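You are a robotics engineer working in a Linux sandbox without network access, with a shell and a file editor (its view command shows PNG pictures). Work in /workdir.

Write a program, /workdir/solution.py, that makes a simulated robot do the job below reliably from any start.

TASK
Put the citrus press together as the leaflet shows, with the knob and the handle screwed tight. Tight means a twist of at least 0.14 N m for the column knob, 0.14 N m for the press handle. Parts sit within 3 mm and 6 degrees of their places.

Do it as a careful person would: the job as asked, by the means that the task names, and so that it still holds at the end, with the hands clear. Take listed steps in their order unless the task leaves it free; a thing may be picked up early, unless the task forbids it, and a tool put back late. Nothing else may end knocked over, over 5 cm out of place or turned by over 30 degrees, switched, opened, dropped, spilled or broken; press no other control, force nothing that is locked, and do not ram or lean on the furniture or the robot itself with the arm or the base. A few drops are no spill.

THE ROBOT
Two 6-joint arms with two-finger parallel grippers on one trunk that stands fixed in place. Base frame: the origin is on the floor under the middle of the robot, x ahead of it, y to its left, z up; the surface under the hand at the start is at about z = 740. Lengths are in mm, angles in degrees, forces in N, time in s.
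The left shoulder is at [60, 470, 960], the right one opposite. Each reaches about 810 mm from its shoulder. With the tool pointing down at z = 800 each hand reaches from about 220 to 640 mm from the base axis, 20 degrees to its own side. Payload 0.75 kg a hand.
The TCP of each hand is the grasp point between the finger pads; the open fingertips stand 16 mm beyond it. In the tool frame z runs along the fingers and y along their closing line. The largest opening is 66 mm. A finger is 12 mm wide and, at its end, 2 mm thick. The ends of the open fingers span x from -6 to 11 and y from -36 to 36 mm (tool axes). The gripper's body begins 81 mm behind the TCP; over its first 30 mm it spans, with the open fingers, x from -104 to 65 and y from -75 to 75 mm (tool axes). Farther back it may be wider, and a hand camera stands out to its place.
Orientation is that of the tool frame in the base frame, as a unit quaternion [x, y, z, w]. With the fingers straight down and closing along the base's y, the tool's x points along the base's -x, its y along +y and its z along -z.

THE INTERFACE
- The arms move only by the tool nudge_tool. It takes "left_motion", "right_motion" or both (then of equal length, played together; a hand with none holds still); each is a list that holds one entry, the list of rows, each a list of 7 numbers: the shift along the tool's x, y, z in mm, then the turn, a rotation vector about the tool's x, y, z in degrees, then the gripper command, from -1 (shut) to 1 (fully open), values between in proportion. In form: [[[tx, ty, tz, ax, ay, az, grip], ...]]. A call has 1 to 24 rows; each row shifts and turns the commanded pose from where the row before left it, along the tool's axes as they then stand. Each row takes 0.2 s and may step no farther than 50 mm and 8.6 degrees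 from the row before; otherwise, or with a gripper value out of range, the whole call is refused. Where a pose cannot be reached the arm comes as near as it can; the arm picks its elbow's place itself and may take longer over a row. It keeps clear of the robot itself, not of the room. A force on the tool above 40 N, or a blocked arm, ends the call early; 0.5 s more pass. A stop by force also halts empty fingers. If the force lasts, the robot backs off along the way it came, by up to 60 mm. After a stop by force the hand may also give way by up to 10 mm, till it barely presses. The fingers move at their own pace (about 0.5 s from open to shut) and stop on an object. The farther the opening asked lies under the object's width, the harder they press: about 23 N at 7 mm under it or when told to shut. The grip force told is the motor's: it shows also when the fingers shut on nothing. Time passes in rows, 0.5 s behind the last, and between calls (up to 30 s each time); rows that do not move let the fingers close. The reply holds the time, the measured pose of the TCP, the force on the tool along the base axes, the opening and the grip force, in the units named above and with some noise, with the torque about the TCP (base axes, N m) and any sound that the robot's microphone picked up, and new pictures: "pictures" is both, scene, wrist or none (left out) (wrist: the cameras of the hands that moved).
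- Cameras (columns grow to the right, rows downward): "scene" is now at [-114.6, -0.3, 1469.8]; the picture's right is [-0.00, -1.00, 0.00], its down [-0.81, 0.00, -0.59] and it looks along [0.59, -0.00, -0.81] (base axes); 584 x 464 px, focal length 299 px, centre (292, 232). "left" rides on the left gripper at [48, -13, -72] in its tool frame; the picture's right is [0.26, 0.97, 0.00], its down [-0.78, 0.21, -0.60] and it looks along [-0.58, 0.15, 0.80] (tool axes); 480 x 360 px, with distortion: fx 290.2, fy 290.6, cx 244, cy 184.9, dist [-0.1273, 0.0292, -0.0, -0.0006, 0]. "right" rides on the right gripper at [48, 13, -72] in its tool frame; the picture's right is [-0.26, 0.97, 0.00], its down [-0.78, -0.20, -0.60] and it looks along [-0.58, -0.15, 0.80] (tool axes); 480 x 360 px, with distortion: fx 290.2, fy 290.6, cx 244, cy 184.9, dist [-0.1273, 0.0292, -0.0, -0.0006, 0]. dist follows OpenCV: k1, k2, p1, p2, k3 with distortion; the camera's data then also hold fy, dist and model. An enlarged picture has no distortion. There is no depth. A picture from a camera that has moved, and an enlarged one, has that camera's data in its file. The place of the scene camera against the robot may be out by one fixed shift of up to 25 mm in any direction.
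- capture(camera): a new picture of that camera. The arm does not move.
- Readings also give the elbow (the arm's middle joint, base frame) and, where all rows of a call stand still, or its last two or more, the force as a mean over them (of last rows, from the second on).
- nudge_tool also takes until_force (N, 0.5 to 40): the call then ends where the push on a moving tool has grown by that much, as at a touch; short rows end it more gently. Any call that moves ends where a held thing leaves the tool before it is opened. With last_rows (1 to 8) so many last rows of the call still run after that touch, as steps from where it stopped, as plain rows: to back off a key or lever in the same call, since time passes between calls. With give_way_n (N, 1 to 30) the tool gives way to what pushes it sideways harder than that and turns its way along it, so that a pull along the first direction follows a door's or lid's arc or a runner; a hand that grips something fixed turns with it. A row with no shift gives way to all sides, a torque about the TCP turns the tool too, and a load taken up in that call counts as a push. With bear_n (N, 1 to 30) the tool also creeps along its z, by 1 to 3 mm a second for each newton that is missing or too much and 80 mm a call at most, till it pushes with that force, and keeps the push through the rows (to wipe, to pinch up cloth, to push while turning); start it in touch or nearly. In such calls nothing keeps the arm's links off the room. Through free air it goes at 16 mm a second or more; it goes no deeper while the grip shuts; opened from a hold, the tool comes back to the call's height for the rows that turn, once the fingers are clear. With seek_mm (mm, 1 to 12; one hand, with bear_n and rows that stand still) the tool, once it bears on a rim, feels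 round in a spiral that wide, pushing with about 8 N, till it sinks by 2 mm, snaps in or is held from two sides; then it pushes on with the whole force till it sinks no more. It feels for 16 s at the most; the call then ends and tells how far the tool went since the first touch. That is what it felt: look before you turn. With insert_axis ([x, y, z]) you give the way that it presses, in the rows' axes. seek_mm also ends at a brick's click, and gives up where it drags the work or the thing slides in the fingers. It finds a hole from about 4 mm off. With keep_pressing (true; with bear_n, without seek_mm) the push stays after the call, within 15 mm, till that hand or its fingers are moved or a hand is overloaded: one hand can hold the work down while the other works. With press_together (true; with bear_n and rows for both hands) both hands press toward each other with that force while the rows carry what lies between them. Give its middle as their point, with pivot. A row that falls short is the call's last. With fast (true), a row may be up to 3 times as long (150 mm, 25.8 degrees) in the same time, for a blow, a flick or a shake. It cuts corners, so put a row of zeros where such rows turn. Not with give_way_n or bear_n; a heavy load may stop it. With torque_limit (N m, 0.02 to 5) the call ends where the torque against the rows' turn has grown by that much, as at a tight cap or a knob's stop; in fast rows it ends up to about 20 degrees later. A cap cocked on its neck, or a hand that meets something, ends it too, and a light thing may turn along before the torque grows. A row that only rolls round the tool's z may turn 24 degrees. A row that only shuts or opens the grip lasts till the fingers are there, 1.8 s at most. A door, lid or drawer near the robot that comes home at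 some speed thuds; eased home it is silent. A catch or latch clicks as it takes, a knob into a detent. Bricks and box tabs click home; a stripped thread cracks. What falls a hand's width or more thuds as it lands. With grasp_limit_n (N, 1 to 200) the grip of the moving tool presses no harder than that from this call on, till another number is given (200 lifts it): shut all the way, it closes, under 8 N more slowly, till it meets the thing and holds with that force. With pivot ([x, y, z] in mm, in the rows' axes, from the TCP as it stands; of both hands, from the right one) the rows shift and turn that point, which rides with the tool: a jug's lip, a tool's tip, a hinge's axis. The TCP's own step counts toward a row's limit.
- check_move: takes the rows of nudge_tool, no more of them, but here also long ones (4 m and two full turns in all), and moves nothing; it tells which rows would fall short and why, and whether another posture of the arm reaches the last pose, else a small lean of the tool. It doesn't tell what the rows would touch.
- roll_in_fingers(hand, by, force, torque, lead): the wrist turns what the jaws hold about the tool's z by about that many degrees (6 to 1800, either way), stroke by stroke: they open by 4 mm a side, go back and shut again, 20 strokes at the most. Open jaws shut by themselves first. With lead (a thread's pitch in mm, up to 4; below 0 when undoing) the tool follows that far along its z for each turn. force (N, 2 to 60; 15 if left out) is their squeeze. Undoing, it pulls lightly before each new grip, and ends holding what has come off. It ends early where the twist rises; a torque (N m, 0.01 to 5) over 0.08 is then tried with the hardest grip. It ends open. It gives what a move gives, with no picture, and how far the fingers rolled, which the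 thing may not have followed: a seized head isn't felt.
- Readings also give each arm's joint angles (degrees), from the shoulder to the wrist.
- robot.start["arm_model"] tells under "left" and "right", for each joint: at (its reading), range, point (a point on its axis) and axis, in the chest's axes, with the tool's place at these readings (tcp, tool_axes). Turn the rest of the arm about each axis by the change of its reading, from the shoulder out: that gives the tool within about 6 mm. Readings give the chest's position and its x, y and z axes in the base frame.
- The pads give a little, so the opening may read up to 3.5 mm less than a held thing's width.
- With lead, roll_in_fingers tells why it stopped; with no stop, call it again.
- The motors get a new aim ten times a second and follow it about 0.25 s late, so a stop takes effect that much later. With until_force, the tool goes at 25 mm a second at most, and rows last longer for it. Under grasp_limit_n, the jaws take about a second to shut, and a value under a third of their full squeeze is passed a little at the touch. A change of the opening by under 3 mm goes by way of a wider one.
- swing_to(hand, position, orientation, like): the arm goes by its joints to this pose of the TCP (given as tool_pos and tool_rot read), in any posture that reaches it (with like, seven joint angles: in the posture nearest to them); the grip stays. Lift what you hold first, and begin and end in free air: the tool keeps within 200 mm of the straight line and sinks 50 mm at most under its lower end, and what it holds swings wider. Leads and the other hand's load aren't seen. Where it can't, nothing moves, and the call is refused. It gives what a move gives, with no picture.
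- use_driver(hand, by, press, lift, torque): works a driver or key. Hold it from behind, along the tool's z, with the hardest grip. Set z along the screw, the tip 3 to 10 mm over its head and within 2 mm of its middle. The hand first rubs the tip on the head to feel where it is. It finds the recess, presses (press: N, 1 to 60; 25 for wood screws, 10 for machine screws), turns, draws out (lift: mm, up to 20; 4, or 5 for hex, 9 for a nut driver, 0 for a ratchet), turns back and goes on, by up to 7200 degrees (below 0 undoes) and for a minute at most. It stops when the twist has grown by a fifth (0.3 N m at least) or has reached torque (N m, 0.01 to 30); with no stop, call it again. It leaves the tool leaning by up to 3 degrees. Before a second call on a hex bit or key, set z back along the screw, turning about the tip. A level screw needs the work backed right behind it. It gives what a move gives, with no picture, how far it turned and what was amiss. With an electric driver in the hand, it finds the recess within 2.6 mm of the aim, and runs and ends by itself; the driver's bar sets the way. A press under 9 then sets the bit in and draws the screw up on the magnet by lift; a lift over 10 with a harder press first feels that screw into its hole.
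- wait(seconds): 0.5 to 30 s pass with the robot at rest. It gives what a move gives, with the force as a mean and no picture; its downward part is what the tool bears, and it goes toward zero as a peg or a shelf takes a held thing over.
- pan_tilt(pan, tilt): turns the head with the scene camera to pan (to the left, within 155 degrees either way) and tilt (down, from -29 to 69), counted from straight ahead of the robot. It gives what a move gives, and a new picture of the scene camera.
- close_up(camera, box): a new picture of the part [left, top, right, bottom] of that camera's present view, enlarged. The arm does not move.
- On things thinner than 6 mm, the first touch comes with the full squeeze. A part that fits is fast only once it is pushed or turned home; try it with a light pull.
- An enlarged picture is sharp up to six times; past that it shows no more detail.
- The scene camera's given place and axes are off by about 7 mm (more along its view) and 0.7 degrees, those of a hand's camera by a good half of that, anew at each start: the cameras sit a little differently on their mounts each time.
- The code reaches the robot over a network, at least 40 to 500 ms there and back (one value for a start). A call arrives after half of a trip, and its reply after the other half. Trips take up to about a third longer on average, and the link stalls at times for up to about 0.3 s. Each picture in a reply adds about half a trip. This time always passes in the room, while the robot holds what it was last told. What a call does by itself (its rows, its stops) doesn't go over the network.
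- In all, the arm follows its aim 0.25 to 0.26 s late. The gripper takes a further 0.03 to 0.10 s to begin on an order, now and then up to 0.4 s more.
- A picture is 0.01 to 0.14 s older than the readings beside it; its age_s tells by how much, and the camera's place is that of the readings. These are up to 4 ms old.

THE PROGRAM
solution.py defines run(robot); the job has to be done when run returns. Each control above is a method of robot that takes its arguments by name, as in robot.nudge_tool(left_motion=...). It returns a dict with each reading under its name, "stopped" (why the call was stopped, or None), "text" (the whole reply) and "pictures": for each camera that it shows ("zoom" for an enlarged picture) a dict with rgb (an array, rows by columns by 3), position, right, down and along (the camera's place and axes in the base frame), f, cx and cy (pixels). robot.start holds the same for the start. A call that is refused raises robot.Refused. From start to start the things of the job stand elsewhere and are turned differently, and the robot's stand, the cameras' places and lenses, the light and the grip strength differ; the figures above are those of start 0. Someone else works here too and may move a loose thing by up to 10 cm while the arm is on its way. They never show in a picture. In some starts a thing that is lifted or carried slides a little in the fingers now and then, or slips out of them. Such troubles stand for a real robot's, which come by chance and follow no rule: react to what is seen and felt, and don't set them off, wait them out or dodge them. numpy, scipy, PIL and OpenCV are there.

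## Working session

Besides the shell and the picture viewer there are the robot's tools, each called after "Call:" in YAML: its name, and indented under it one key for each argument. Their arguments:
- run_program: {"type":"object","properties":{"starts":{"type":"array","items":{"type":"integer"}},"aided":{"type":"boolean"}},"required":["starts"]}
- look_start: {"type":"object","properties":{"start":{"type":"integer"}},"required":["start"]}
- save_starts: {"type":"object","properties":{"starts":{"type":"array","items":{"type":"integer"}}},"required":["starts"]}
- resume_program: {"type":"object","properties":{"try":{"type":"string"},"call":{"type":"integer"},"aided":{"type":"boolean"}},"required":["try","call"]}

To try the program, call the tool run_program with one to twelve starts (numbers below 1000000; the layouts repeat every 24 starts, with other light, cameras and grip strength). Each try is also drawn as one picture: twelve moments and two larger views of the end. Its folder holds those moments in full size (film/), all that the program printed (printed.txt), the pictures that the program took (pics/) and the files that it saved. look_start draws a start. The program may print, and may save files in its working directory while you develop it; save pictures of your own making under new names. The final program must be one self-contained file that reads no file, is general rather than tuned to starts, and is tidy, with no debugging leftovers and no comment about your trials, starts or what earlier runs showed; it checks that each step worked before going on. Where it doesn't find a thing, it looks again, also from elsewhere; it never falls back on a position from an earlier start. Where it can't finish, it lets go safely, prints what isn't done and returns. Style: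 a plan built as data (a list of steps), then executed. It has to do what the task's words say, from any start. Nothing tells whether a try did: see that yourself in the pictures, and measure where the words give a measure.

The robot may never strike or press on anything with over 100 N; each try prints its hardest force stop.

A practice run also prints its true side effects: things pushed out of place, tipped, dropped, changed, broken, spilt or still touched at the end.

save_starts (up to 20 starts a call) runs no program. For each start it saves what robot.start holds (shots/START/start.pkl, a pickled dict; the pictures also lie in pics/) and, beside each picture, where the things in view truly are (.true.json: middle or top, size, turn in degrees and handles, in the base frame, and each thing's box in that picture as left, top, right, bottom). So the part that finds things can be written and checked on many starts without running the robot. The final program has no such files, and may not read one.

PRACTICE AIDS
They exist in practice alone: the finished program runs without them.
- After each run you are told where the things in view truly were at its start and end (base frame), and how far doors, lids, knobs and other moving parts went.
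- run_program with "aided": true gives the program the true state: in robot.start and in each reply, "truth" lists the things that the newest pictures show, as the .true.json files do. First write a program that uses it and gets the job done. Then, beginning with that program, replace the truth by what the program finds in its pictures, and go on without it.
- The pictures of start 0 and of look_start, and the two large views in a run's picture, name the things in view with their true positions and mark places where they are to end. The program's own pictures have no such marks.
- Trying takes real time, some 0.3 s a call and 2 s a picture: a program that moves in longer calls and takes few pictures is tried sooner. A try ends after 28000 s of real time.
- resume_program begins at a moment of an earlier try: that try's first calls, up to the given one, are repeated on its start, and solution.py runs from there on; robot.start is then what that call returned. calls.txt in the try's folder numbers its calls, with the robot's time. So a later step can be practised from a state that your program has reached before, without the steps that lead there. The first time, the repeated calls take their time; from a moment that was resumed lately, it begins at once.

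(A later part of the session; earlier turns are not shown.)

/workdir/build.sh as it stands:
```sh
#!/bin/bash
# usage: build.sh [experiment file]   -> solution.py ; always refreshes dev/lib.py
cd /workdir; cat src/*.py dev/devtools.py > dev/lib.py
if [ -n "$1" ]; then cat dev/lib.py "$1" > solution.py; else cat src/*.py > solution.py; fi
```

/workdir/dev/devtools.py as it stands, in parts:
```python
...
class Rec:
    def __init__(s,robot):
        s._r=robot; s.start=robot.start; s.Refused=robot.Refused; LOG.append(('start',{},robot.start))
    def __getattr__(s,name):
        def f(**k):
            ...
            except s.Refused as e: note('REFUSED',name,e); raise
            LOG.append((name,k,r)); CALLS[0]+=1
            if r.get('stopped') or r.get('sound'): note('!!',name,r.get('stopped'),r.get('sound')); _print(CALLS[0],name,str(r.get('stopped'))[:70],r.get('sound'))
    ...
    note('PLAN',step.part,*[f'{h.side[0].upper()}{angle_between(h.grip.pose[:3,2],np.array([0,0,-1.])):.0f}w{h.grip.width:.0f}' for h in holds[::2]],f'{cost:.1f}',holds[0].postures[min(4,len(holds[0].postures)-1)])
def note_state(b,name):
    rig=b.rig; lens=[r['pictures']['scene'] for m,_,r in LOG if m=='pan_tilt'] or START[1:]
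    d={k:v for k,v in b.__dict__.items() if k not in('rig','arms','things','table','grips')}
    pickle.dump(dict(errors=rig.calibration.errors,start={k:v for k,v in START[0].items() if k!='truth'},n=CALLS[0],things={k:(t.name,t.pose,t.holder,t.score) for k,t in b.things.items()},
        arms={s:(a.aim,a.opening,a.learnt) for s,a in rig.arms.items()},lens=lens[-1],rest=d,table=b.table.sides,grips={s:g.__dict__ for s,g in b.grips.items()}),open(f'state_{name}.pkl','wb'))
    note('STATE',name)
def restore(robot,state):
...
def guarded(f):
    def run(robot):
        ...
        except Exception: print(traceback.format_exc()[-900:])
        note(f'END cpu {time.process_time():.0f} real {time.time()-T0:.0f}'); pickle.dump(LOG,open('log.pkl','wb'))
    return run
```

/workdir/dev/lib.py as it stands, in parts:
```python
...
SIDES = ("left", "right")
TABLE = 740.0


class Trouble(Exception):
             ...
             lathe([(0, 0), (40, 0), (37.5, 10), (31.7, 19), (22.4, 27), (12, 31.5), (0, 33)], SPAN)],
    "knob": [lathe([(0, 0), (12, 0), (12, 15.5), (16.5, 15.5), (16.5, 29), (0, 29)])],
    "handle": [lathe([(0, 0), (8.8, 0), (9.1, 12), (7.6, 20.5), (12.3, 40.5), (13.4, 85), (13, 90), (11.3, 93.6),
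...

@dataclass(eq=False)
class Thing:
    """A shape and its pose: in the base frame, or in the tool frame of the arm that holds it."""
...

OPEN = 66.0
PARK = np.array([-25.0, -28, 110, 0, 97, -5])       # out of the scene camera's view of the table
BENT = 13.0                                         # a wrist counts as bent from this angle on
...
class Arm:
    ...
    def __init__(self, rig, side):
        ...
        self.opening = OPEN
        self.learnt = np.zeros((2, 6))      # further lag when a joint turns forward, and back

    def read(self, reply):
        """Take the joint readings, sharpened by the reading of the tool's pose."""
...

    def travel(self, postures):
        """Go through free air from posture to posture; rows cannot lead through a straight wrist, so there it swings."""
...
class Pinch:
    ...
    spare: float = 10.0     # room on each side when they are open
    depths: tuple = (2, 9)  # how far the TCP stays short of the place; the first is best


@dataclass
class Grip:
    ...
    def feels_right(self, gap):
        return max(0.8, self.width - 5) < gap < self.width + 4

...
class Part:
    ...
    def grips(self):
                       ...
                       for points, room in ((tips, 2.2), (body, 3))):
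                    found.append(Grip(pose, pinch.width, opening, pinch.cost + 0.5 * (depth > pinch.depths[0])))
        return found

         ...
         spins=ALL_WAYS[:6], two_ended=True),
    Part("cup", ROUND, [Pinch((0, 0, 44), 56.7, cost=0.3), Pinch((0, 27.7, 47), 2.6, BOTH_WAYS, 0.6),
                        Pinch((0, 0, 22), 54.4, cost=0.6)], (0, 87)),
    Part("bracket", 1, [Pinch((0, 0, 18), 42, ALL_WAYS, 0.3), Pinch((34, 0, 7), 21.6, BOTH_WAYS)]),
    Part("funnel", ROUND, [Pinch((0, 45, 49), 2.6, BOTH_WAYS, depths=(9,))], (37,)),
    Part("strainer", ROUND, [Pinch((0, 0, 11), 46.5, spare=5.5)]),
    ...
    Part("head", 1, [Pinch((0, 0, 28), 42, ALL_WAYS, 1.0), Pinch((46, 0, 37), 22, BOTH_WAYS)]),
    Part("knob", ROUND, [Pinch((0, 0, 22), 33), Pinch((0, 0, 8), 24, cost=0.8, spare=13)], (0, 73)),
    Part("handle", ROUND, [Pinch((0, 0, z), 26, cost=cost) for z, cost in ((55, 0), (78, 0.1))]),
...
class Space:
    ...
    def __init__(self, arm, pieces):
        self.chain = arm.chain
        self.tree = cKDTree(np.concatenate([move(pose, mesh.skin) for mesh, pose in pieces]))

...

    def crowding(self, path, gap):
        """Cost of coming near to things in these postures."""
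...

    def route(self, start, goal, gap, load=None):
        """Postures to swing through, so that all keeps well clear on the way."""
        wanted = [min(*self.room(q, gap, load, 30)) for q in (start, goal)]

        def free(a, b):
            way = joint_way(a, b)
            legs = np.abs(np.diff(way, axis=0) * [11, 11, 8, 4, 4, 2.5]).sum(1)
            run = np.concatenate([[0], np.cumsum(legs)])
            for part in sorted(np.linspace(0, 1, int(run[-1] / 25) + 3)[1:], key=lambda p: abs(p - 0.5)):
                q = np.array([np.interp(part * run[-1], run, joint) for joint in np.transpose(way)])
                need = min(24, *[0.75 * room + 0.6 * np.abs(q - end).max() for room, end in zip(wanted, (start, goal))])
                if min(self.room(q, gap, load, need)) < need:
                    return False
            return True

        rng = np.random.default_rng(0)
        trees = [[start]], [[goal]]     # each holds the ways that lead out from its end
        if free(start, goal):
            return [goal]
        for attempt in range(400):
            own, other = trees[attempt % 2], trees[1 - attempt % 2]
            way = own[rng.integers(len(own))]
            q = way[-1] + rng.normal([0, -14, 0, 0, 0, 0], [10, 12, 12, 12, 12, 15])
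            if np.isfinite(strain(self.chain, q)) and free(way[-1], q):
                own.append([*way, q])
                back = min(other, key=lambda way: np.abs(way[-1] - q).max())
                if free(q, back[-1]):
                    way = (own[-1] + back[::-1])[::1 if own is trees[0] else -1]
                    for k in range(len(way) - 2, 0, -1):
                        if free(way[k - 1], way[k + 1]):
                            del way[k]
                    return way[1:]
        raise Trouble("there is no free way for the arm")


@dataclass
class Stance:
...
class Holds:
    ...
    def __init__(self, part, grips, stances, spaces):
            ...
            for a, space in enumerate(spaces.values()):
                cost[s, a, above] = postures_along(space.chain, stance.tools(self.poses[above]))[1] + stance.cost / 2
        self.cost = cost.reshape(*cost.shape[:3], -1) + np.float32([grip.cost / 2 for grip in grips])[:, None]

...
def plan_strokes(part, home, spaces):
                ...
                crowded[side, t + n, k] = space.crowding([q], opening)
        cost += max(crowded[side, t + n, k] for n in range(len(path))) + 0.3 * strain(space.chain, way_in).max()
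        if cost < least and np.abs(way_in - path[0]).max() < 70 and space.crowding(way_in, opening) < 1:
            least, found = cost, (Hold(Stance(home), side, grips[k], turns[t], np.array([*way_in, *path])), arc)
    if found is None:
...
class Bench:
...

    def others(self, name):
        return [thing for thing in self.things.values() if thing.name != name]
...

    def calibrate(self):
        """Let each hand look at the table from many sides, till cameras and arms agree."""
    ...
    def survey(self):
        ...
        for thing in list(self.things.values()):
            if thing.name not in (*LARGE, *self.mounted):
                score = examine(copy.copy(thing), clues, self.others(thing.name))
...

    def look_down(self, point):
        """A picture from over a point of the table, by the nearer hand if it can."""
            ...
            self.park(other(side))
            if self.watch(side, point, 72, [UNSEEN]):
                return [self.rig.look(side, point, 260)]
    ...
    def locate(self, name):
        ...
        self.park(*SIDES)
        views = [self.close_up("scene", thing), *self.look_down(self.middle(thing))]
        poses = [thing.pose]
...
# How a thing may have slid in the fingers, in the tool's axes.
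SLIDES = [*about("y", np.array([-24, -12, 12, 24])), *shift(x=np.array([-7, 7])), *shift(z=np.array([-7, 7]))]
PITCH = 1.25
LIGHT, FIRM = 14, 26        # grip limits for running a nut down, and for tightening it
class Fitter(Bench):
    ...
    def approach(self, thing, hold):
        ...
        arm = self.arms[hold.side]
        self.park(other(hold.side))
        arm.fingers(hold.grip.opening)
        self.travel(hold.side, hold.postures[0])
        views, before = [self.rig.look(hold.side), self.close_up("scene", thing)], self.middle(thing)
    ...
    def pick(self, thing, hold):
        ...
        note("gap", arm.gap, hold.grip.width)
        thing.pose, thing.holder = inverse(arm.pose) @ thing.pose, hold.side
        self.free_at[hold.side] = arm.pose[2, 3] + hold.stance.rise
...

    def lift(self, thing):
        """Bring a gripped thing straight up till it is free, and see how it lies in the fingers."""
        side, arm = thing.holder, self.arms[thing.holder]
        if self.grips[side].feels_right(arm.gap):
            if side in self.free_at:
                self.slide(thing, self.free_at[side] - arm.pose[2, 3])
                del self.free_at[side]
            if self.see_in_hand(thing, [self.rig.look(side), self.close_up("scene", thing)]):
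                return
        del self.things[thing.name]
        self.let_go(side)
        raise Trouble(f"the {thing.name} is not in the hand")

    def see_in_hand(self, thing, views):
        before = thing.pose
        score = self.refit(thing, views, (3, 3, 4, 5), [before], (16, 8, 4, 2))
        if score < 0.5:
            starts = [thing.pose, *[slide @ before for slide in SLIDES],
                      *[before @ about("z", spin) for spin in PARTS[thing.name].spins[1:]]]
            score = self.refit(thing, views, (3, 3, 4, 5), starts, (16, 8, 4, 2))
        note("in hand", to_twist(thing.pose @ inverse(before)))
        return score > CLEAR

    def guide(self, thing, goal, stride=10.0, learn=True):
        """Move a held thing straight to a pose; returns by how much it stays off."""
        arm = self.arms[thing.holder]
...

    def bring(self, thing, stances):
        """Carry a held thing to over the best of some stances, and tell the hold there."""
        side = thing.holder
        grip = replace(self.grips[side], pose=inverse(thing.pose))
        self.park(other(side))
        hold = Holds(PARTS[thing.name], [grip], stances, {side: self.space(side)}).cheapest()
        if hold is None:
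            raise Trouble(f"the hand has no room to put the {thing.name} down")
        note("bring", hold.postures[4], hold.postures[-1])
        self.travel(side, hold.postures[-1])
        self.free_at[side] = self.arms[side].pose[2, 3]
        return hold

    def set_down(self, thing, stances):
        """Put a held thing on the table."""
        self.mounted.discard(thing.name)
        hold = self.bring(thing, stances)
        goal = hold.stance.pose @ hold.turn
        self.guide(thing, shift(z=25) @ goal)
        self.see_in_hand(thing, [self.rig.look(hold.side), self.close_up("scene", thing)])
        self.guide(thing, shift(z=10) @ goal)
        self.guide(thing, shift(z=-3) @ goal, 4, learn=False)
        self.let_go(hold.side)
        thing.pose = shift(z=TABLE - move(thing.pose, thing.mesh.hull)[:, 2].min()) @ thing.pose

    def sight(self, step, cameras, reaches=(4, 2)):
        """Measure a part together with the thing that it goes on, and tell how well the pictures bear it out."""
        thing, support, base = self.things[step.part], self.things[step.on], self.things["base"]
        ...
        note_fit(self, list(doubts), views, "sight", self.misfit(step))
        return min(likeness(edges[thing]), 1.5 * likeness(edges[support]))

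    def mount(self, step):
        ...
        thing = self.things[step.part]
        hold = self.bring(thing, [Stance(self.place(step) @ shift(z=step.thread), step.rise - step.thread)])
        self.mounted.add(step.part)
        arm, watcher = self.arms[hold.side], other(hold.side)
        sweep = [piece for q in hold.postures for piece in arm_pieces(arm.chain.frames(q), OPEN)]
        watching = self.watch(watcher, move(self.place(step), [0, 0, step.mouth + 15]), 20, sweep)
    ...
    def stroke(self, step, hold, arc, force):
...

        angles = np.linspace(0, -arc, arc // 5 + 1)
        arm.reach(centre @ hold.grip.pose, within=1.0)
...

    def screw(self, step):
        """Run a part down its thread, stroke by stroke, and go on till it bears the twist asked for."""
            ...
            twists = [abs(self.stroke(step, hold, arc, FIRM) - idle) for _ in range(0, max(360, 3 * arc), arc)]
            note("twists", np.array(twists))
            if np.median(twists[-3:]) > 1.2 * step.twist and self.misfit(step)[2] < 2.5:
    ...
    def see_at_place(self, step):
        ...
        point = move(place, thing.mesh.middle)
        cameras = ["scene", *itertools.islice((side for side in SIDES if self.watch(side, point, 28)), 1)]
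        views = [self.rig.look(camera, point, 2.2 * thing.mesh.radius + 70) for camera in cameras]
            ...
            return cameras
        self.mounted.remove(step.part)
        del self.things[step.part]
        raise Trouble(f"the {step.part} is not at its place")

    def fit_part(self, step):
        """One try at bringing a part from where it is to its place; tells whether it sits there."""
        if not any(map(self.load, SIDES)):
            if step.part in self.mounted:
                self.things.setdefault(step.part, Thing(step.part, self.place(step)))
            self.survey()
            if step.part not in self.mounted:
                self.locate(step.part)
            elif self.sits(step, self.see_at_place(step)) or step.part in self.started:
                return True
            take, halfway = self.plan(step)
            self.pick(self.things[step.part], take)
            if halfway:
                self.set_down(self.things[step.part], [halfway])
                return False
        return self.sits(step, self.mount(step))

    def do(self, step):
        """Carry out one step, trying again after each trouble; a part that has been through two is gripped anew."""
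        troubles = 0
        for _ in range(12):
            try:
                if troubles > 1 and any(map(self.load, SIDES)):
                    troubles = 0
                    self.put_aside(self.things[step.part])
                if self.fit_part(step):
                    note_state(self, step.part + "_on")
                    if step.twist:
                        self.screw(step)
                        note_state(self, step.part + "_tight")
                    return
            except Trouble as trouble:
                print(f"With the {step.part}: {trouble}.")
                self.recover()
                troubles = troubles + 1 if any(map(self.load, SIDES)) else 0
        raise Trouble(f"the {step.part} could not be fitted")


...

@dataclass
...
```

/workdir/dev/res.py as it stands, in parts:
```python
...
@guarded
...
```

```bash
cd /workdir/dev; cat > replay.py <<'EOF'
"""replay a run with its own solution.py up to a call and pickle the bench state: replay.py RUN CALL"""
import sys,pickle,importlib.util,os
run,N=sys.argv[1],int(sys.argv[2]); d=f'/workdir/runs/{run}'
spec=importlib.util.spec_from_file_location('sol',d+'/solution.py'); S=importlib.util.module_from_spec(spec); sys.modules['sol']=S; spec.loader.exec_module(S)
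L=pickle.load(open(d+'/log.pkl','rb'))
class Stop(BaseException): pass
class R:
    class Refused(Exception): pass
    start=L[0][2]; i=0
    def __getattr__(s,name):
        def f(**k):
            if s.i>=N: raise Stop
            s.i+=1; assert L[s.i][0]==name,(s.i,name,L[s.i][0]); return L[s.i][2]
        return f
os.makedirs('/workdir/tmp/rep',exist_ok=True); os.chdir('/workdir/tmp/rep')
B=[]; init=S.Fitter.__init__
def keep(s,rig): init(s,rig); B.append(s)
S.Fitter.__init__=keep
rec=S.Rec(R()); S.START.append(rec.start)
try: S._run(rec)
except Stop: pass
os.chdir(d); S.note_state(B[0],f'c{N}'); print('saved',f'c{N}')
EOF
time python3 replay.py 025_start14 103 && cat > r1.py <<'EOF'
from load import *
def bench(run,state):
    LOG=getlog(run); b=restore(Fake(LOG[0][2]),f'/workdir/runs/{run}/state_{state}.pkl')
    for n,k,r in LOG[:CALLS[0]+1]:
        if 'left_tool_pos' in r:
            for a in b.arms.values(): a.read(r)
    return b
if __name__=='__main__':
    b=bench('025_start14','c103'); b.park=lambda *a:None
    h,_=b.plan(PLAN[0]); print(h.postures); sp=b.space(h.side); q=h.postures[0]; a=b.arms[h.side]
    print(a.joints,sp.room(q,56,None,40),sp.room(a.joints,56,None,40)); print(a.chain.tool(q)); print({k:b.middle(t) for k,t in b.things.items()})
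    for p in joint_way(a.joints,q)[::3]: print(p,np.array(sp.room(p,56,None,40)))
EOF
python3 r1.py
```

```text
saved c103
[[ 30.72  26.51 145.47  64.86 -57.12  -8.5 ]
 [ 28.62  28.1  144.2   62.52 -57.    -8.02]
 [ 26.62  29.65 142.85  60.34 -56.87  -7.65]
 [ 24.7   31.18 141.42  58.3  -56.7   -7.39]
 [ 22.88  32.68 139.93  56.4  -56.51  -7.23]
 [ 22.89  29.4  140.71  57.84 -55.16  -9.77]
 [ 22.91  26.11 141.35  59.47 -53.78 -12.55]
 [ 22.93  22.82 141.84  61.32 -52.4  -15.59]
 [ 22.95  19.56 142.18  63.38 -51.05 -18.89]]
[-25.91 -28.8  109.76   2.91  97.71  -4.26] (np.float64(19.640503499882474), np.float64(26.74720908288009)) (40, np.float64(32.229219536063255))
[[ -0.43  -0.5    0.75 407.75]
 [ -0.24   0.87   0.43 440.38]
 [ -0.87   0.    -0.49 805.37]
 [  0.     0.     0.     1.  ]]
{'leaflet': array([ 658.01, -174.04,  872.61]), 'base': array([431.31, 132.85, 874.32]), 'peg board': array([ 501.3 , -193.96,  750.15]), 'drying ring': array([ 353.32, -130.  ,  760.03]), 'handle': array([ 443.62, -261.91,  753.38]), 'bracket': array([453.65, 304.57, 754.1 ]), 'head': array([653.95, 245.  , 767.89]), 'sleeve': array([441.9 , 459.95, 784.57]), 'funnel': array([ 323.64, -229.89,  766.01]), 'strainer': array([478.2 , -16.77, 761.58]), 'cup': array([360.76,  -3.09, 768.05]), 'spring': array([635.39,  94.7 , 777.46]), 'knob': array([ 413.3 , -252.59,  754.51])}
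[-25.91 -28.8  109.76   2.91  97.71  -4.26] [40.   32.23]
[-22.22 -25.19 112.09   6.95  88.94  -4.54] [40 40]
[-18.52 -21.58 114.42  11.    80.18  -4.81] [40 40]
[-14.82 -17.96 116.75  15.04  71.42  -5.09] [40 40]
[-11.12 -14.35 119.08  19.09  62.66  -5.37] [40 40]
[ -7.43 -10.74 121.41  23.13  53.89  -5.64] [40 40]
[ -3.73  -7.13 123.74  27.18  45.13  -5.92] [40 40]
[ -0.03  -3.52 126.07  31.22  36.37  -6.2 ] [40 40]
[  3.66   0.09 128.41  35.27  27.6   -6.48] [40 40]
[  7.36   3.7  130.74  39.31  18.84  -6.75] [40 40]
[  9.83   6.11 132.29  42.01 -13.    -6.94] [40 40]
[ 14.    10.19 134.93  46.58 -21.82  -7.25] [29.43 40.  ]
[ 18.18  14.27 137.56  51.15 -30.65  -7.56] [ 2.65 40.  ]
[ 22.36  18.35 140.2   55.72 -39.47  -7.88] [ 1.01 40.  ]
[ 26.54  22.43 142.83  60.29 -48.29  -8.19] [ 1.42 38.98]
[ 30.72  26.51 145.47  64.86 -57.12  -8.5 ] [19.64 26.75]
real	0m47.055s
user	0m56.039s
sys	0m1.103s
```

```bash
cd /workdir/dev; cat > r2.py <<'EOF'
from r1 import *
b=bench('025_start14','c103'); b.park=lambda *a:None
h,_=b.plan(PLAN[0]); sp=b.space(h.side); q=h.postures[0]; a=b.arms[h.side]; print(a.chain.limits, a.gap)
for d in range(0,-40,-4): 
    p=q+[0,d,0,0,0,0]; print(p,np.array(sp.room(p,56,None,40)),strain(a.chain,p),a.chain.tool(p)[:3,3])
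try: print(sp.route(a.joints,q,56))
except Trouble as e: print(e)
EOF
python3 r2.py
```

```text
[[-175.  175.]
 [-104.   70.]
 [   2.  178.]
 [-175.  175.]
 [-105.  126.]
 [-175.  175.]] 65.9
[ 30.72  26.51 145.47  64.86 -57.12  -8.5 ] [19.64 26.75] 0.01947752243186561 [407.75 440.38 805.37]
[ 30.72  22.51 145.47  64.86 -57.12  -8.5 ] [10.92 23.46] 0.01947752243186561 [416.36 435.42 827.68]
[ 30.72  18.51 145.47  64.86 -57.12  -8.5 ] [ 5.65 19.43] 0.01947752243186561 [423.62 431.27 850.62]
[ 30.72  14.51 145.47  64.86 -57.12  -8.5 ] [26.19 21.61] 0.01947752243186561 [429.48 427.95 874.09]
[ 30.72  10.51 145.47  64.86 -57.12  -8.5 ] [40.   19.68] 0.01947752243186561 [433.92 425.47 897.98]
[ 30.72   6.51 145.47  64.86 -57.12  -8.5 ] [40.   20.85] 0.01947752243186561 [436.93 423.86 922.16]
[ 30.72   2.51 145.47  64.86 -57.12  -8.5 ] [40.   19.51] 0.01947752243186561 [438.47 423.11 946.52]
[ 30.72  -1.49 145.47  64.86 -57.12  -8.5 ] [40.   22.12] 0.01947752243186561 [438.55 423.23 970.94]
[ 30.72  -5.49 145.47  64.86 -57.12  -8.5 ] [40.   24.43] 0.01947752243186561 [437.17 424.22 995.3 ]
[ 30.72  -9.49 145.47  64.86 -57.12  -8.5 ] [40.   29.21] 0.01947752243186561 [ 434.33  426.08 1019.48]
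there is no free way for the arm
```

```bash
cd /workdir; df -h . | tail -1; du -sh runs; du -sh runs/025_start1/* | sort -h | tail -4; free -m; nproc; cat runs/025_start1/printed.txt | tail -5; tail -1 runs/025_start*/notes.txt
```

```text
/dev/vda        252G  5.0G   77G   7% /
3.4G	runs
2.6M	runs/025_start1/state_spring_on.pkl
2.6M	runs/025_start1/state_strainer_on.pkl
94M	runs/025_start1/pics
233M	runs/025_start1/log.pkl
               total        used        free      shared  buff/cache   available
Mem:            3987         345        3195          13         683        3642
Swap:              0           0           0
2
With the knob: the knob does not look as it should.
With the knob: the knob does not look as it should.
With the knob: the knob does not look as it should.
With the knob: the knob does not look as it should.
Giving up: the knob could not be fitted. Not done: knob, handle.tail: option used in invalid context -- 1
```

```bash
cd /workdir/dev; cat > e1.py <<'EOF'
from ed import *
sub('35','''[lathe([(0, 0), (12, 0), (12, 15.5), (16.5, 15.5), (16.5, 29), (0, 29)])]''','''[lathe([(0, 0), (11.8, 0), (11.8, 14), (15, 14), (16, 15.4), (16, 26.6), (14.8, 28.4), (0, 28.4)])]''')
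sub('00','TABLE = 740.0\n','TABLE = 740.0\nCHANCE = np.random.default_rng(0)       # makes a second try differ from the first\n')
# route
between('55','    def route(','@dataclass\nclass Stance','''    def route(self, start, goal, gap, load=None):
        """Postures to swing through, so that all keeps well clear on the way; None if there are none."""
        at_ends = [min(*self.room(q, gap, load, 30)) for q in (start, goal)]

        def free(a, b, margin):
            way = joint_way(a, b)
            legs = np.abs(np.diff(way, axis=0) * [11, 11, 8, 4, 4, 2.5]).sum(1)
            run = np.concatenate([[0], np.cumsum(legs)])
            for part in sorted(np.linspace(0, 1, int(run[-1] / margin) + 3)[1:], key=lambda p: abs(p - 0.5)):
                q = np.array([np.interp(part * run[-1], run, joint) for joint in np.transpose(way)])
                need = min(margin, *[0.75 * room + margin / 40 * np.abs(q - end).max()
                                     for room, end in zip(at_ends, (start, goal))])
                if min(self.room(q, gap, load, need)) < need:
                    return False
            return True

        if free(start, goal, 24):
            return [goal]
        trees = [[start]], [[goal]]     # each holds the ways that lead out from its end
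        for attempt, margin in enumerate(np.repeat([24, 17, 12], 200)):
            own, opposite = trees[attempt % 2], trees[1 - attempt % 2]
            way = own[CHANCE.integers(len(own))]
            q = way[-1] + CHANCE.normal([0, -12, 0, 0, 0, 0], [10, 12, 12, 12, 12, 15])
            if q[1] > PARK[1] - 8 and np.isfinite(strain(self.chain, q)) and free(way[-1], q, margin):
                own.append([*way, q])
                back = min(opposite, key=lambda way: np.abs(way[-1] - q).max())
                if free(q, back[-1], margin):
                    way = (own[-1] + back[::-1])[::1 if own is trees[0] else -1]
                    for k in range(len(way) - 2, 0, -1):
                        if free(way[k - 1], way[k + 1], margin):
                            del way[k]
                    return way[1:]
        return None


''')
sub('55','''        self.chain = arm.chain
        self.tree''','''        self.chain, self.tried = arm.chain, arm.tried
        self.tree''')
sub('55','''    def crowding(self''','''    def staleness(self, q):
        """Cost of postures like those from which the hand has tried before."""
        return sum(np.abs(q - tried).max(-1) < 15 for tried in self.tried)

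    def crowding(self''')
sub('55','''                cost[s, a, above] = postures_along(space.chain, stance.tools(self.poses[above]))[1] + stance.cost / 2
''','''                q, strains = postures_along(space.chain, stance.tools(self.poses[above]))
                cost[s, a, above] = strains + space.staleness(q[0]) + stance.cost / 2
''')
sub('55','''+ 0.3 * strain(space.chain, way_in).max()
''','''+ 0.3 * strain(space.chain, way_in).max()
        cost += space.staleness(way_in[0])
''')
sub('55','''    depths: tuple = (2, 9)  # how far the TCP stays short of the place; the first is best
''','''    depths: tuple = (2, 9)  # how far the TCP stays short of the place; the first is best
    slant: float = 150.0    # up to which tilt of the hand the pads lie well
''')
sub('55','''                    found.append(Grip(pose, pinch.width, opening, pinch.cost + 0.5 * (depth > pinch.depths[0])))
''','''                    cost = pinch.cost + 0.5 * (depth > pinch.depths[0]) + max(0, tilt - pinch.slant) / 40
                    found.append(Grip(pose, pinch.width, opening, cost))
''')
sub('55','Pinch((0, 27.7, 47), 2.6, BOTH_WAYS, 0.6)','Pinch((0, 27.7, 47), 2.6, BOTH_WAYS, 0.6, slant=24)')
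sub('55','depths=(9,))]','depths=(9,), slant=30)]')
sub('55','Pinch((0, 0, 22), 33), Pinch((0, 0, 8), 24,','Pinch((0, 0, 21.5), 32.5), Pinch((0, 0, 8), 23.6,')
sub('50','''        self.learnt = np.zeros((2, 6))      # further lag when a joint turns forward, and back
''','''        self.learnt = np.zeros((2, 6))      # further lag when a joint turns forward, and back
        self.tried = []                     # postures from which the hand has gone for the present part
''')
# bench
between('60','    def travel(','    def calibrate','''    def route(self, side, goal, extra=()):
        arm = self.arms[side]
        return self.space(side, extra=extra).route(arm.joints, goal, arm.gap, self.load(side))

    def travel(self, side, goal, extra=()):
        """Bring an arm to a posture, round all that is in the way."""
        if np.abs(goal - self.arms[side].joints).max() > 3:
            route = self.route(side, goal, extra)
            if route is None:
                raise Trouble(f"there is no free way for the {side} arm")
            self.arms[side].travel(route)

    def park(self, *sides):
        for side in sides:
            self.travel(side, PARK)

    def viewpoints(self, side, point, elevation, extra, radius):
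        """Postures in which a hand's camera sees what lies round a point; a low view goes across the scene camera's."""
        arm = self.arms[side]
        way, rise, distance, roll, offset = (a.ravel() for a in np.meshgrid(
            np.arange(0, 360, 10), elevation + np.array([-12, 0, 12]), (190, 240, 300), (0, 90, 180, 270), (8, 20)))
        frame = shift(*point) @ about("z", way) @ about("y", 90 + rise) @ shift(z=-distance) @ about("z", roll - 90)
        q, cost = postures_along(arm.chain, [frame @ about("x", -offset) @ inverse(self.rig.calibration.mounts[side])])
        along = np.cos(np.radians(way) - np.arctan2(*(point - self.rig.eye("scene"))[1::-1])) * np.cos(np.radians(rise))
        cost += (((rise - elevation) / 20) ** 2 + (distance / 400) ** 2 + 1.7 * along ** 2)[:, None]
        cost += 0.001 * np.abs(np.nan_to_num(q[0]) - arm.joints).sum(-1) + 0.1 * CHANCE.random(cost.shape)
        space, between = self.space(side, extra=extra), self.space(side)
        for k, turn in zip(*np.unravel_index(cost.argsort(None)[:np.isfinite(cost).sum()], cost.shape)):
            sight = np.linspace(frame[k, :3, 3], point - (radius + 16) * frame[k, :3, 2], 16)
            if between.clearance(sight, 20) > 16 and min(space.room(q[0, k, turn], OPEN, most=30)) >= 30:
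                yield q[0, k, turn]

    def watch(self, side, point, elevation, extra=(), radius=39):
        """Bring a hand's camera to see a point from a given elevation; tells whether it could."""
        for posture in itertools.islice(self.viewpoints(side, point, elevation, extra, radius), 0, 11, 10):
            route = self.route(side, posture, [piece for piece in extra if piece is UNSEEN])
            if route:
                self.arms[side].travel(route)
                self.arms[side].fingers(OPEN)
                return True
        return False

''')
sub('60','''    def look_down(self, point):''','''    def look_down(self, point, radius=39):''')
sub('60','''self.watch(side, point, 72, [UNSEEN]):''','''self.watch(side, point, 72, [UNSEEN], radius):''')
sub('60','''*self.look_down(self.middle(thing))]''','''*self.look_down(self.middle(thing), thing.mesh.radius)]''')
sub('60','''            if thing.name not in (*LARGE, *self.mounted):''','''            if thing.name not in (*LARGE, *self.mounted) and not thing.holder:''')
# work
sub('70','''        self.park(other(hold.side))
        arm.fingers(hold.grip.opening)
''','''        arm.tried.append(hold.postures[0])
        self.park(other(hold.side))
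        arm.fingers(hold.grip.opening)
''')
between('70','    def lift(','    def guide','''    def lift(self, thing):
        """Bring a gripped thing straight up till it is free, and see how it lies in the fingers."""
        side, arm = thing.holder, self.arms[thing.holder]
        if side in self.free_at and self.grips[side].feels_right(arm.gap):
            self.slide(thing, self.free_at[side] - arm.pose[2, 3])
            del self.free_at[side]
        self.see_in_hand(thing, PARTS[thing.name].spins)

    def see_in_hand(self, thing, spins=(0,)):
        """Measure a held thing anew; tells whether it has slid much. A hand that has lost it is opened."""
        side, before = thing.holder, thing.pose
        if self.grips[side].feels_right(self.arms[side].gap):
            views = [self.rig.look(side), self.close_up("scene", thing)]
            score = self.refit(thing, views, (3, 3, 4, 5), [before], (16, 8, 4, 2))
            if score < 0.5:
                starts = [thing.pose, *[slide @ before for slide in SLIDES], *[before @ about("z", s) for s in spins[1:]]]
                score = self.refit(thing, views, (3, 3, 4, 5), starts, (16, 8, 4, 2))
            note("in hand", to_twist(thing.pose @ inverse(before)))
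            if score > CLEAR:
                return np.abs(to_twist(thing.pose @ inverse(before))).max() > 5
        self.forget(thing.name)
        self.let_go(side)
        raise Trouble(f"the {thing.name} is not in the hand")

''')
sub('60','''    def others(self, name):''','''    def forget(self, name):
        del self.things[name]
        self.mounted.discard(name)

    def others(self, name):''')
between('70','    def bring(','    def sight','''    def bring(self, thing, stances):
        """Carry a held thing to over the best of some stances, and tell the hold there."""
        side = thing.holder
        self.park(other(side))
        for _ in range(3):
            grip = replace(self.grips[side], pose=inverse(thing.pose))
            hold = Holds(PARTS[thing.name], [grip], stances, {side: self.space(side)}).cheapest()
            if hold is None:
                raise Trouble(f"the hand has no room to put the {thing.name} down")
            note("bring", hold.postures[4], hold.postures[-1])
            self.travel(side, hold.postures[-1])
            if not self.see_in_hand(thing):
                self.free_at[side] = self.arms[side].pose[2, 3]
                return hold
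        raise Trouble(f"the {thing.name} keeps sliding in the fingers")

    def set_down(self, thing, stances):
        """Put a held thing on the table."""
        self.mounted.discard(thing.name)
        hold = self.bring(thing, stances)
        goal = hold.stance.pose @ hold.turn
        self.guide(thing, shift(z=10) @ goal)
        self.guide(thing, shift(z=-3) @ goal, 4, learn=False)
        self.let_go(hold.side)
        thing.pose = shift(z=TABLE - move(thing.pose, thing.mesh.hull)[:, 2].min()) @ thing.pose

''')
sub('70','1.5 * likeness(edges[support]))','2 * likeness(edges[support]))')
sub('70','''        self.mounted.remove(step.part)
        del self.things[step.part]
''','''        self.forget(step.part)
''')
between('70','        angles = np.linspace(0, -arc','    def screw','''        angles = np.linspace(0, -arc, int(arc / 6.5) + 2)
        if np.linalg.norm((arm.pose - centre @ hold.grip.pose)[:3, 3] * [1, 1, 0.5]) > 1.3:
            arm.reach(centre @ hold.grip.pose, within=1.3)
        if force:
            arm.fingers(0, force)
            if not hold.grip.feels_right(arm.gap):
                raise Trouble(f"the {step.part} is not between the fingers")
        off = turn(angles[1:], learn=not force, strained=True)
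        torque = arm.torque[2]
        note("stroke", force, arm.gap, off[:3], round(torque, 2))
        arm.relax()
        arm.fingers(hold.grip.opening)
        turn(angles[-2::-1])
        return torque

''')
sub('70','''note("twists", np.array(twists))''','''note("twists", np.round(100 * np.array(twists)))''')
between('70','    def fit_part(',None,'''    def fit_part(self, step):
        """One try at bringing a part from where it is to its place; tells whether it sits there."""
        if step.part in self.mounted:
            self.things.setdefault(step.part, Thing(step.part, self.place(step)))
        self.survey()
        if not any(map(self.load, SIDES)):
            if step.part not in self.mounted:
                self.locate(step.part)
            elif self.sits(step, self.see_at_place(step)) or step.part in self.started:
                return True
            take, halfway = self.plan(step)
            self.pick(self.things[step.part], take)
            if halfway:
                self.set_down(self.things[step.part], [halfway])
                return False
        return self.sits(step, self.mount(step))

    def do(self, step):
        """Carry out one step, trying again after each trouble; a part that has been through two is gripped anew."""
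        troubles = 0
        for arm in self.arms.values():
            arm.tried.clear()
        for _ in range(12):
            try:
                if troubles > 1 and any(map(self.load, SIDES)):
                    troubles = 0
                    self.put_aside(self.things[step.part])
                if self.fit_part(step):
                    note_state(self, step.part + "_on")
                    if step.twist:
                        self.screw(step)
                        note_state(self, step.part + "_tight")
                    return
            except Trouble as trouble:
                print(f"With the {step.part}: {trouble}.")
                note_trouble(self, step, trouble)
                self.recover()
                troubles = troubles + 1 if any(map(self.load, SIDES)) else 0
        raise Trouble(f"the {step.part} could not be fitted")

    def stand_down(self):
        """Put down what is still held, and bring the hands clear."""
        for _ in range(3):
            try:
                for thing in filter(None, map(self.load, SIDES)):
                    self.put_aside(thing)
                self.park(*SIDES)
                return
            except Trouble as trouble:
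                print(f"While clearing up: {trouble}.")
                self.recover()
''')
sub('75','''Step("knob", "base", (0, 0, COLUMN_TOP), STUD, 30, thread=6, twist=0.14)''','''Step("knob", "head", (-0.4, 0, 46.3), STUD, 30, thread=7.5, twist=0.14)''')
between('75','def run(',None,'''def run(robot):
    fitter, to_do = Fitter(Rig(robot)), list(PLAN)
    try:
        fitter.calibrate()
        note_state(fitter, "start")
        while to_do:
            fitter.do(to_do[0])
            del to_do[0]
        print("The press is put together.")
    except Trouble as trouble:
        print(f"Giving up: {trouble}. Not done: {', '.join(step.part for step in to_do)}.")
    fitter.stand_down()
''')
s=open('devtools.py').read()
s=s.replace("s._r=robot; s.start=robot.start; s.Refused=robot.Refused; LOG.append(('start',{},robot.start))","s._r=robot; s.start=robot.start; s.Refused=robot.Refused; s._f=open('log.stream','wb'); s._keep('start',{},robot.start)\n    def _keep(s,name,k,r):\n        pickle.dump((name,k,r),s._f); s._f.flush(); LOG.append((name,k,r if name in('start','pan_tilt') else {a:b for a,b in r.items() if a in('t','truth')}))")
s=s.replace("LOG.append((name,k,r)); CALLS[0]+=1","s._keep(name,k,r); CALLS[0]+=1")
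s=s.replace("; pickle.dump(LOG,open('log.pkl','wb'))","")
s=s.replace("def note_state(","""SEEN=[]
def note_trouble(b,step,trouble):
    SEEN.append((step.part,str(trouble))); note('trace',' < '.join(f.name for f in traceback.extract_tb(trouble.__traceback__)[::-1]))
    if SEEN.count(SEEN[-1])>=4: raise RuntimeError('same trouble 4 times')
def note_state(""")
s=s.replace("""open(f'state_{name}.pkl','wb'))
    note('STATE',name)""","""open(f'state_{name}.pkl','wb'))
    note('STATE',name)""").replace("def note_state(b,name):\n","def note_state(b,name):\n    while os.path.exists(f'state_{name}.pkl'): name+='+'\n")
open('devtools.py','w').write(s)
s=open('load.py').read()
s=s.replace("def getlog(run): return pickle.load(open(glob.glob(f'/workdir/runs/{run}*/log.pkl')[0],'rb'))","""def getlog(run):
    f=(glob.glob(f'/workdir/runs/{run}/log.*') or glob.glob(f'/workdir/runs/{run}*/log.*'))[0]; h=open(f,'rb')
    if f.endswith('pkl'): return pickle.load(h)
    out=[]
    while h.peek(1): out.append(pickle.load(h))
    return out""")
open('load.py','w').write(s)
s=open('replay.py').read()
s=s.replace("L=pickle.load(open(d+'/log.pkl','rb'))","from load import getlog\nL=getlog(run)").replace("os.makedirs('/workdir/tmp/rep',exist_ok=True)","os.system('rm -rf /workdir/tmp/rep'); os.makedirs('/workdir/tmp/rep')")
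open('replay.py','w').write(s)
s=open('res.py').read()
s=s.replace("b.park(*SIDES); print('done')","b.stand_down(); print('done')")
open('res.py','w').write(s)
EOF
python3 e1.py && cd .. && ./build.sh dev/full.py && cd dev && time python3 r2.py | tail -3
```

```text
[ 30.72  -5.49 145.47  64.86 -57.12  -8.5 ] [40.   24.43] 0.01947752243186561 [437.17 424.22 995.3 ]
[ 30.72  -9.49 145.47  64.86 -57.12  -8.5 ] [40.   29.21] 0.01947752243186561 [ 434.33  426.08 1019.48]
[array([ 34.07,  12.25, 144.2 ,  76.55, -47.9 ,  -2.82]), array([ 30.72,  26.51, 145.47,  64.86, -57.12,  -8.5 ])]
real	0m10.379s
user	0m10.368s
sys	0m0.153s
```

```bash
cd /workdir/dev; cat > e2.py <<'EOF'
from ed import *
between('70','        thing.pose, thing.holder = inverse(arm.pose) @ thing.pose, hold.side','    def guide','''        if not hold.grip.feels_right(arm.gap):
            raise Trouble(f"the {thing.name} is not between the fingers")
        thing.pose, thing.holder = inverse(arm.pose) @ thing.pose, hold.side
        self.free_at[hold.side] = arm.pose[2, 3] + hold.stance.rise
        self.lift(thing)

    def lift(self, thing):
        """Bring a gripped thing straight up till it is free, and see how it lies in the fingers."""
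        side, arm = thing.holder, self.arms[thing.holder]
        if side in self.free_at and arm.gap > SHUT:
            self.slide(thing, self.free_at[side] - arm.pose[2, 3])
            del self.free_at[side]
        self.see_in_hand(thing, PARTS[thing.name].spins)

    def see_in_hand(self, thing, spins=(0,)):
        """Measure a held thing anew; tells whether it has slid much. A hand that has lost it is opened."""
        side, before = thing.holder, thing.pose
        views = [self.rig.look(side), self.close_up("scene", thing)]
        if self.arms[side].gap < SHUT:
            del self.things[thing.name]
            self.let_go(side)
            raise Trouble(f"the {thing.name} is not in the hand")
        for enough, starts in ((0.5, [before]),
                               (CLEAR, [*SLIDES @ before, *before @ about("z", np.array(spins[1:]))]),
                               (CLEAR, SWINGS @ before)):
            if self.refit(thing, views, (3, 3, 4, 5), [thing.pose, *starts][starts[0] is before:], (16, 8, 4, 2)) > enough:
                note("in hand", to_twist(thing.pose @ inverse(before)))
                return np.abs(to_twist(thing.pose @ inverse(before))).max() > 5
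        thing.pose = before
        return False

''')
sub('70','''        for enough, starts in ((0.5, [before]),
                               (CLEAR, [*SLIDES @ before, *before @ about("z", np.array(spins[1:]))]),
                               (CLEAR, SWINGS @ before)):
            if self.refit(thing, views, (3, 3, 4, 5), [thing.pose, *starts][starts[0] is before:], (16, 8, 4, 2)) > enough:''','''        spun = before @ about("z", np.array(spins[1:]))
        for enough, starts in ((0.5, []), (0.38, [*SLIDES @ before, *spun]), (CLEAR, SWINGS @ before)):
            if self.refit(thing, views, (3, 3, 4, 5), [thing.pose, *starts], (16, 8, 4, 2)) > enough:''')
sub('70','''SLIDES = [*about("y", np.array([-24, -12, 12, 24])), *shift(x=np.array([-7, 7])), *shift(z=np.array([-7, 7]))]
''','''SLIDES = np.array([*about("y", np.array([-24, -12, 12, 24])), *shift(x=np.array([-7, 7])), *shift(z=np.array([-7, 7]))])
SWINGS = about("y", np.r_[-84:-30:12, 36:90:12])
''')
sub('55','return max(0.8, self.width - 5)','return max(SHUT, self.width - 5)')
sub('50','OPEN = 66.0\n','OPEN, SHUT = 66.0, 0.8      # the widest gap of the fingers, and that under which they hold nothing\n')
sub('70','''        self.guide(thing, shift(z=10) @ goal)
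        self.guide(thing, shift(z=-3) @ goal, 4, learn=False)
''','''        for height in (36, 22, 10, -3):
            if self.guide(thing, shift(z=height) @ goal, 4, learn=False)[2] > 6:
                break
''')
sub('70','''        hold = self.bring(thing, [Stance(self.place(step) @ shift(z=step.thread), step.rise - step.thread)])
        self.mounted.add(step.part)
''','''        self.mounted.add(step.part)
        hold = self.bring(thing, [Stance(self.place(step) @ shift(z=step.thread), step.rise - step.thread)])
''')
sub('70','''if self.watch(side, point, 28)), 1)]''','''if self.watch(side, point, 36, [UNSEEN], thing.mesh.radius)), 1)]''')
sub('70','''        cameras = ["scene", *itertools.islice((side for side in SIDES if self.watch(side, point, 36, [UNSEEN], thing.mesh.radius)), 1)]''','''        able = (side for side in SIDES if self.watch(side, point, 36, [UNSEEN], thing.mesh.radius))
        cameras = ["scene", *itertools.islice(able, 1)]''')
sub('60','''    def forget(self, name):
        del self.things[name]
        self.mounted.discard(name)

''','')
sub('70','''        self.forget(step.part)
''','''        self.mounted.remove(step.part)
        del self.things[step.part]
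''')
EOF
python3 e2.py; cd ..; dev/res.sh 025_start1 head_on knob
```

```text
622 1017s STATE head_on
```

```bash
cd /workdir/dev; sed -i 's/shift(z=6\*(step.twist>0)),step.rise)/shift(z=step.thread),step.rise-step.thread)/' plan1.py; (bash allp.sh > ../tmp/allp.txt 2>&1 &)
```

```text
(no output)
```

Call:
resume_program:
  try: "025_start1"
  call: 622

```text
start 1: the program ran to its end; ended at 2013 s after 477 calls; force stops 0; side effects: none; picture: runs/026_start1/film.png
truly, at the start (base frame, mm): press base middle [451.0, -30.0, 874.0], turned -90.0 degrees; juice cup middle [317.0, -167.0, 768.0], turned -87.0 degrees; spacer sleeve middle [599.0, 35.0, 785.0], turned 58.0 degrees; ring bracket middle [567.0, 252.0, 754.0], turned 85.0 degrees; juice funnel middle [339.0, -311.0, 770.0], turned 85.0 degrees; strainer cone middle [479.0, -186.0, 761.0], turned 152.0 degrees; coil spring middle [292.0, 67.0, 777.0], turned 111.0 degrees; press head middle [381.0, 329.0, 768.0], turned 4.0 degrees; column knob middle [435.0, -388.0, 754.0], turned 109.0 degrees; press handle middle [543.0, -462.0, 789.0], turned 97.0 degrees; drying ring middle [339.0, -311.0, 760.0], turned 85.0 degrees; peg board middle [498.0, -345.0, 751.0], turned -90.0 degrees; leaflet middle [676.0, -323.0, 873.0], turned -89.0 degrees
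truly, at the end (base frame, mm): press base middle [459.0, -53.0, 874.0], turned -107.0 degrees; juice cup middle [425.0, -43.0, 784.0], turned 66.0 degrees; spacer sleeve middle [517.0, -70.0, 801.0], turned 73.0 degrees; ring bracket middle [458.0, -53.0, 859.0], turned -107.0 degrees; juice funnel middle [425.0, -42.0, 844.0], turned -49.0 degrees; strainer cone middle [423.0, -43.0, 878.0], turned -151.0 degrees; coil spring middle [517.0, -70.0, 912.0], turned 111.0 degrees; press head middle [462.0, -54.0, 977.0], turned -107.0 degrees; column knob middle [517.0, -70.0, 1011.0], turned 114.0 degrees; press handle middle [543.0, -462.0, 789.0], turned 97.0 degrees; drying ring middle [339.0, -311.0, 760.0], turned 85.0 degrees
With the knob: the knob does not look as it should.
With the knob: the knob is not between the fingers.
With the knob: the knob is not at its place.
With the knob: the knob is not where it was.
With the knob: the knob is not where it was.
With the knob: the knob is not where it was.
With the knob: the knob is not where it was.
y", line 1943, in fit_part
    self.locate(step.part)
    ~~~~~~~~~~~^^^^^^^^^^^
  File "solution.py", line 1638, in locate
    raise Trouble(f"the {name} is not where it was")
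<run_path>.Trouble: the knob is not where it was

During handling of the above exception, another exception occurred:

Traceback (most recent call last):
  File "solution.py", line 2117, in run
    try: f(rec)
         ~^^^^^
  File "solution.py", line 2126, in run
    for step in PLAN[names.index(FIRST):]: b.do(step)
                                           ~~~~^^^^^^
  File "solution.py", line 1971, in do
    note_trouble(self, step, trouble)
    ~~~~~~~~~~~~^^^^^^^^^^^^^^^^^^^^^
  File "solution.py", line 2098, in note_trouble
    if SEEN.count(SEEN[-1])>=4: raise RuntimeError('same trouble 4 times')
                                ^^^^^^^^^^^^^^^^^^^^^^^^^^^^^^^^^^^^^^^^^^
RuntimeError: same trouble 4 times
```

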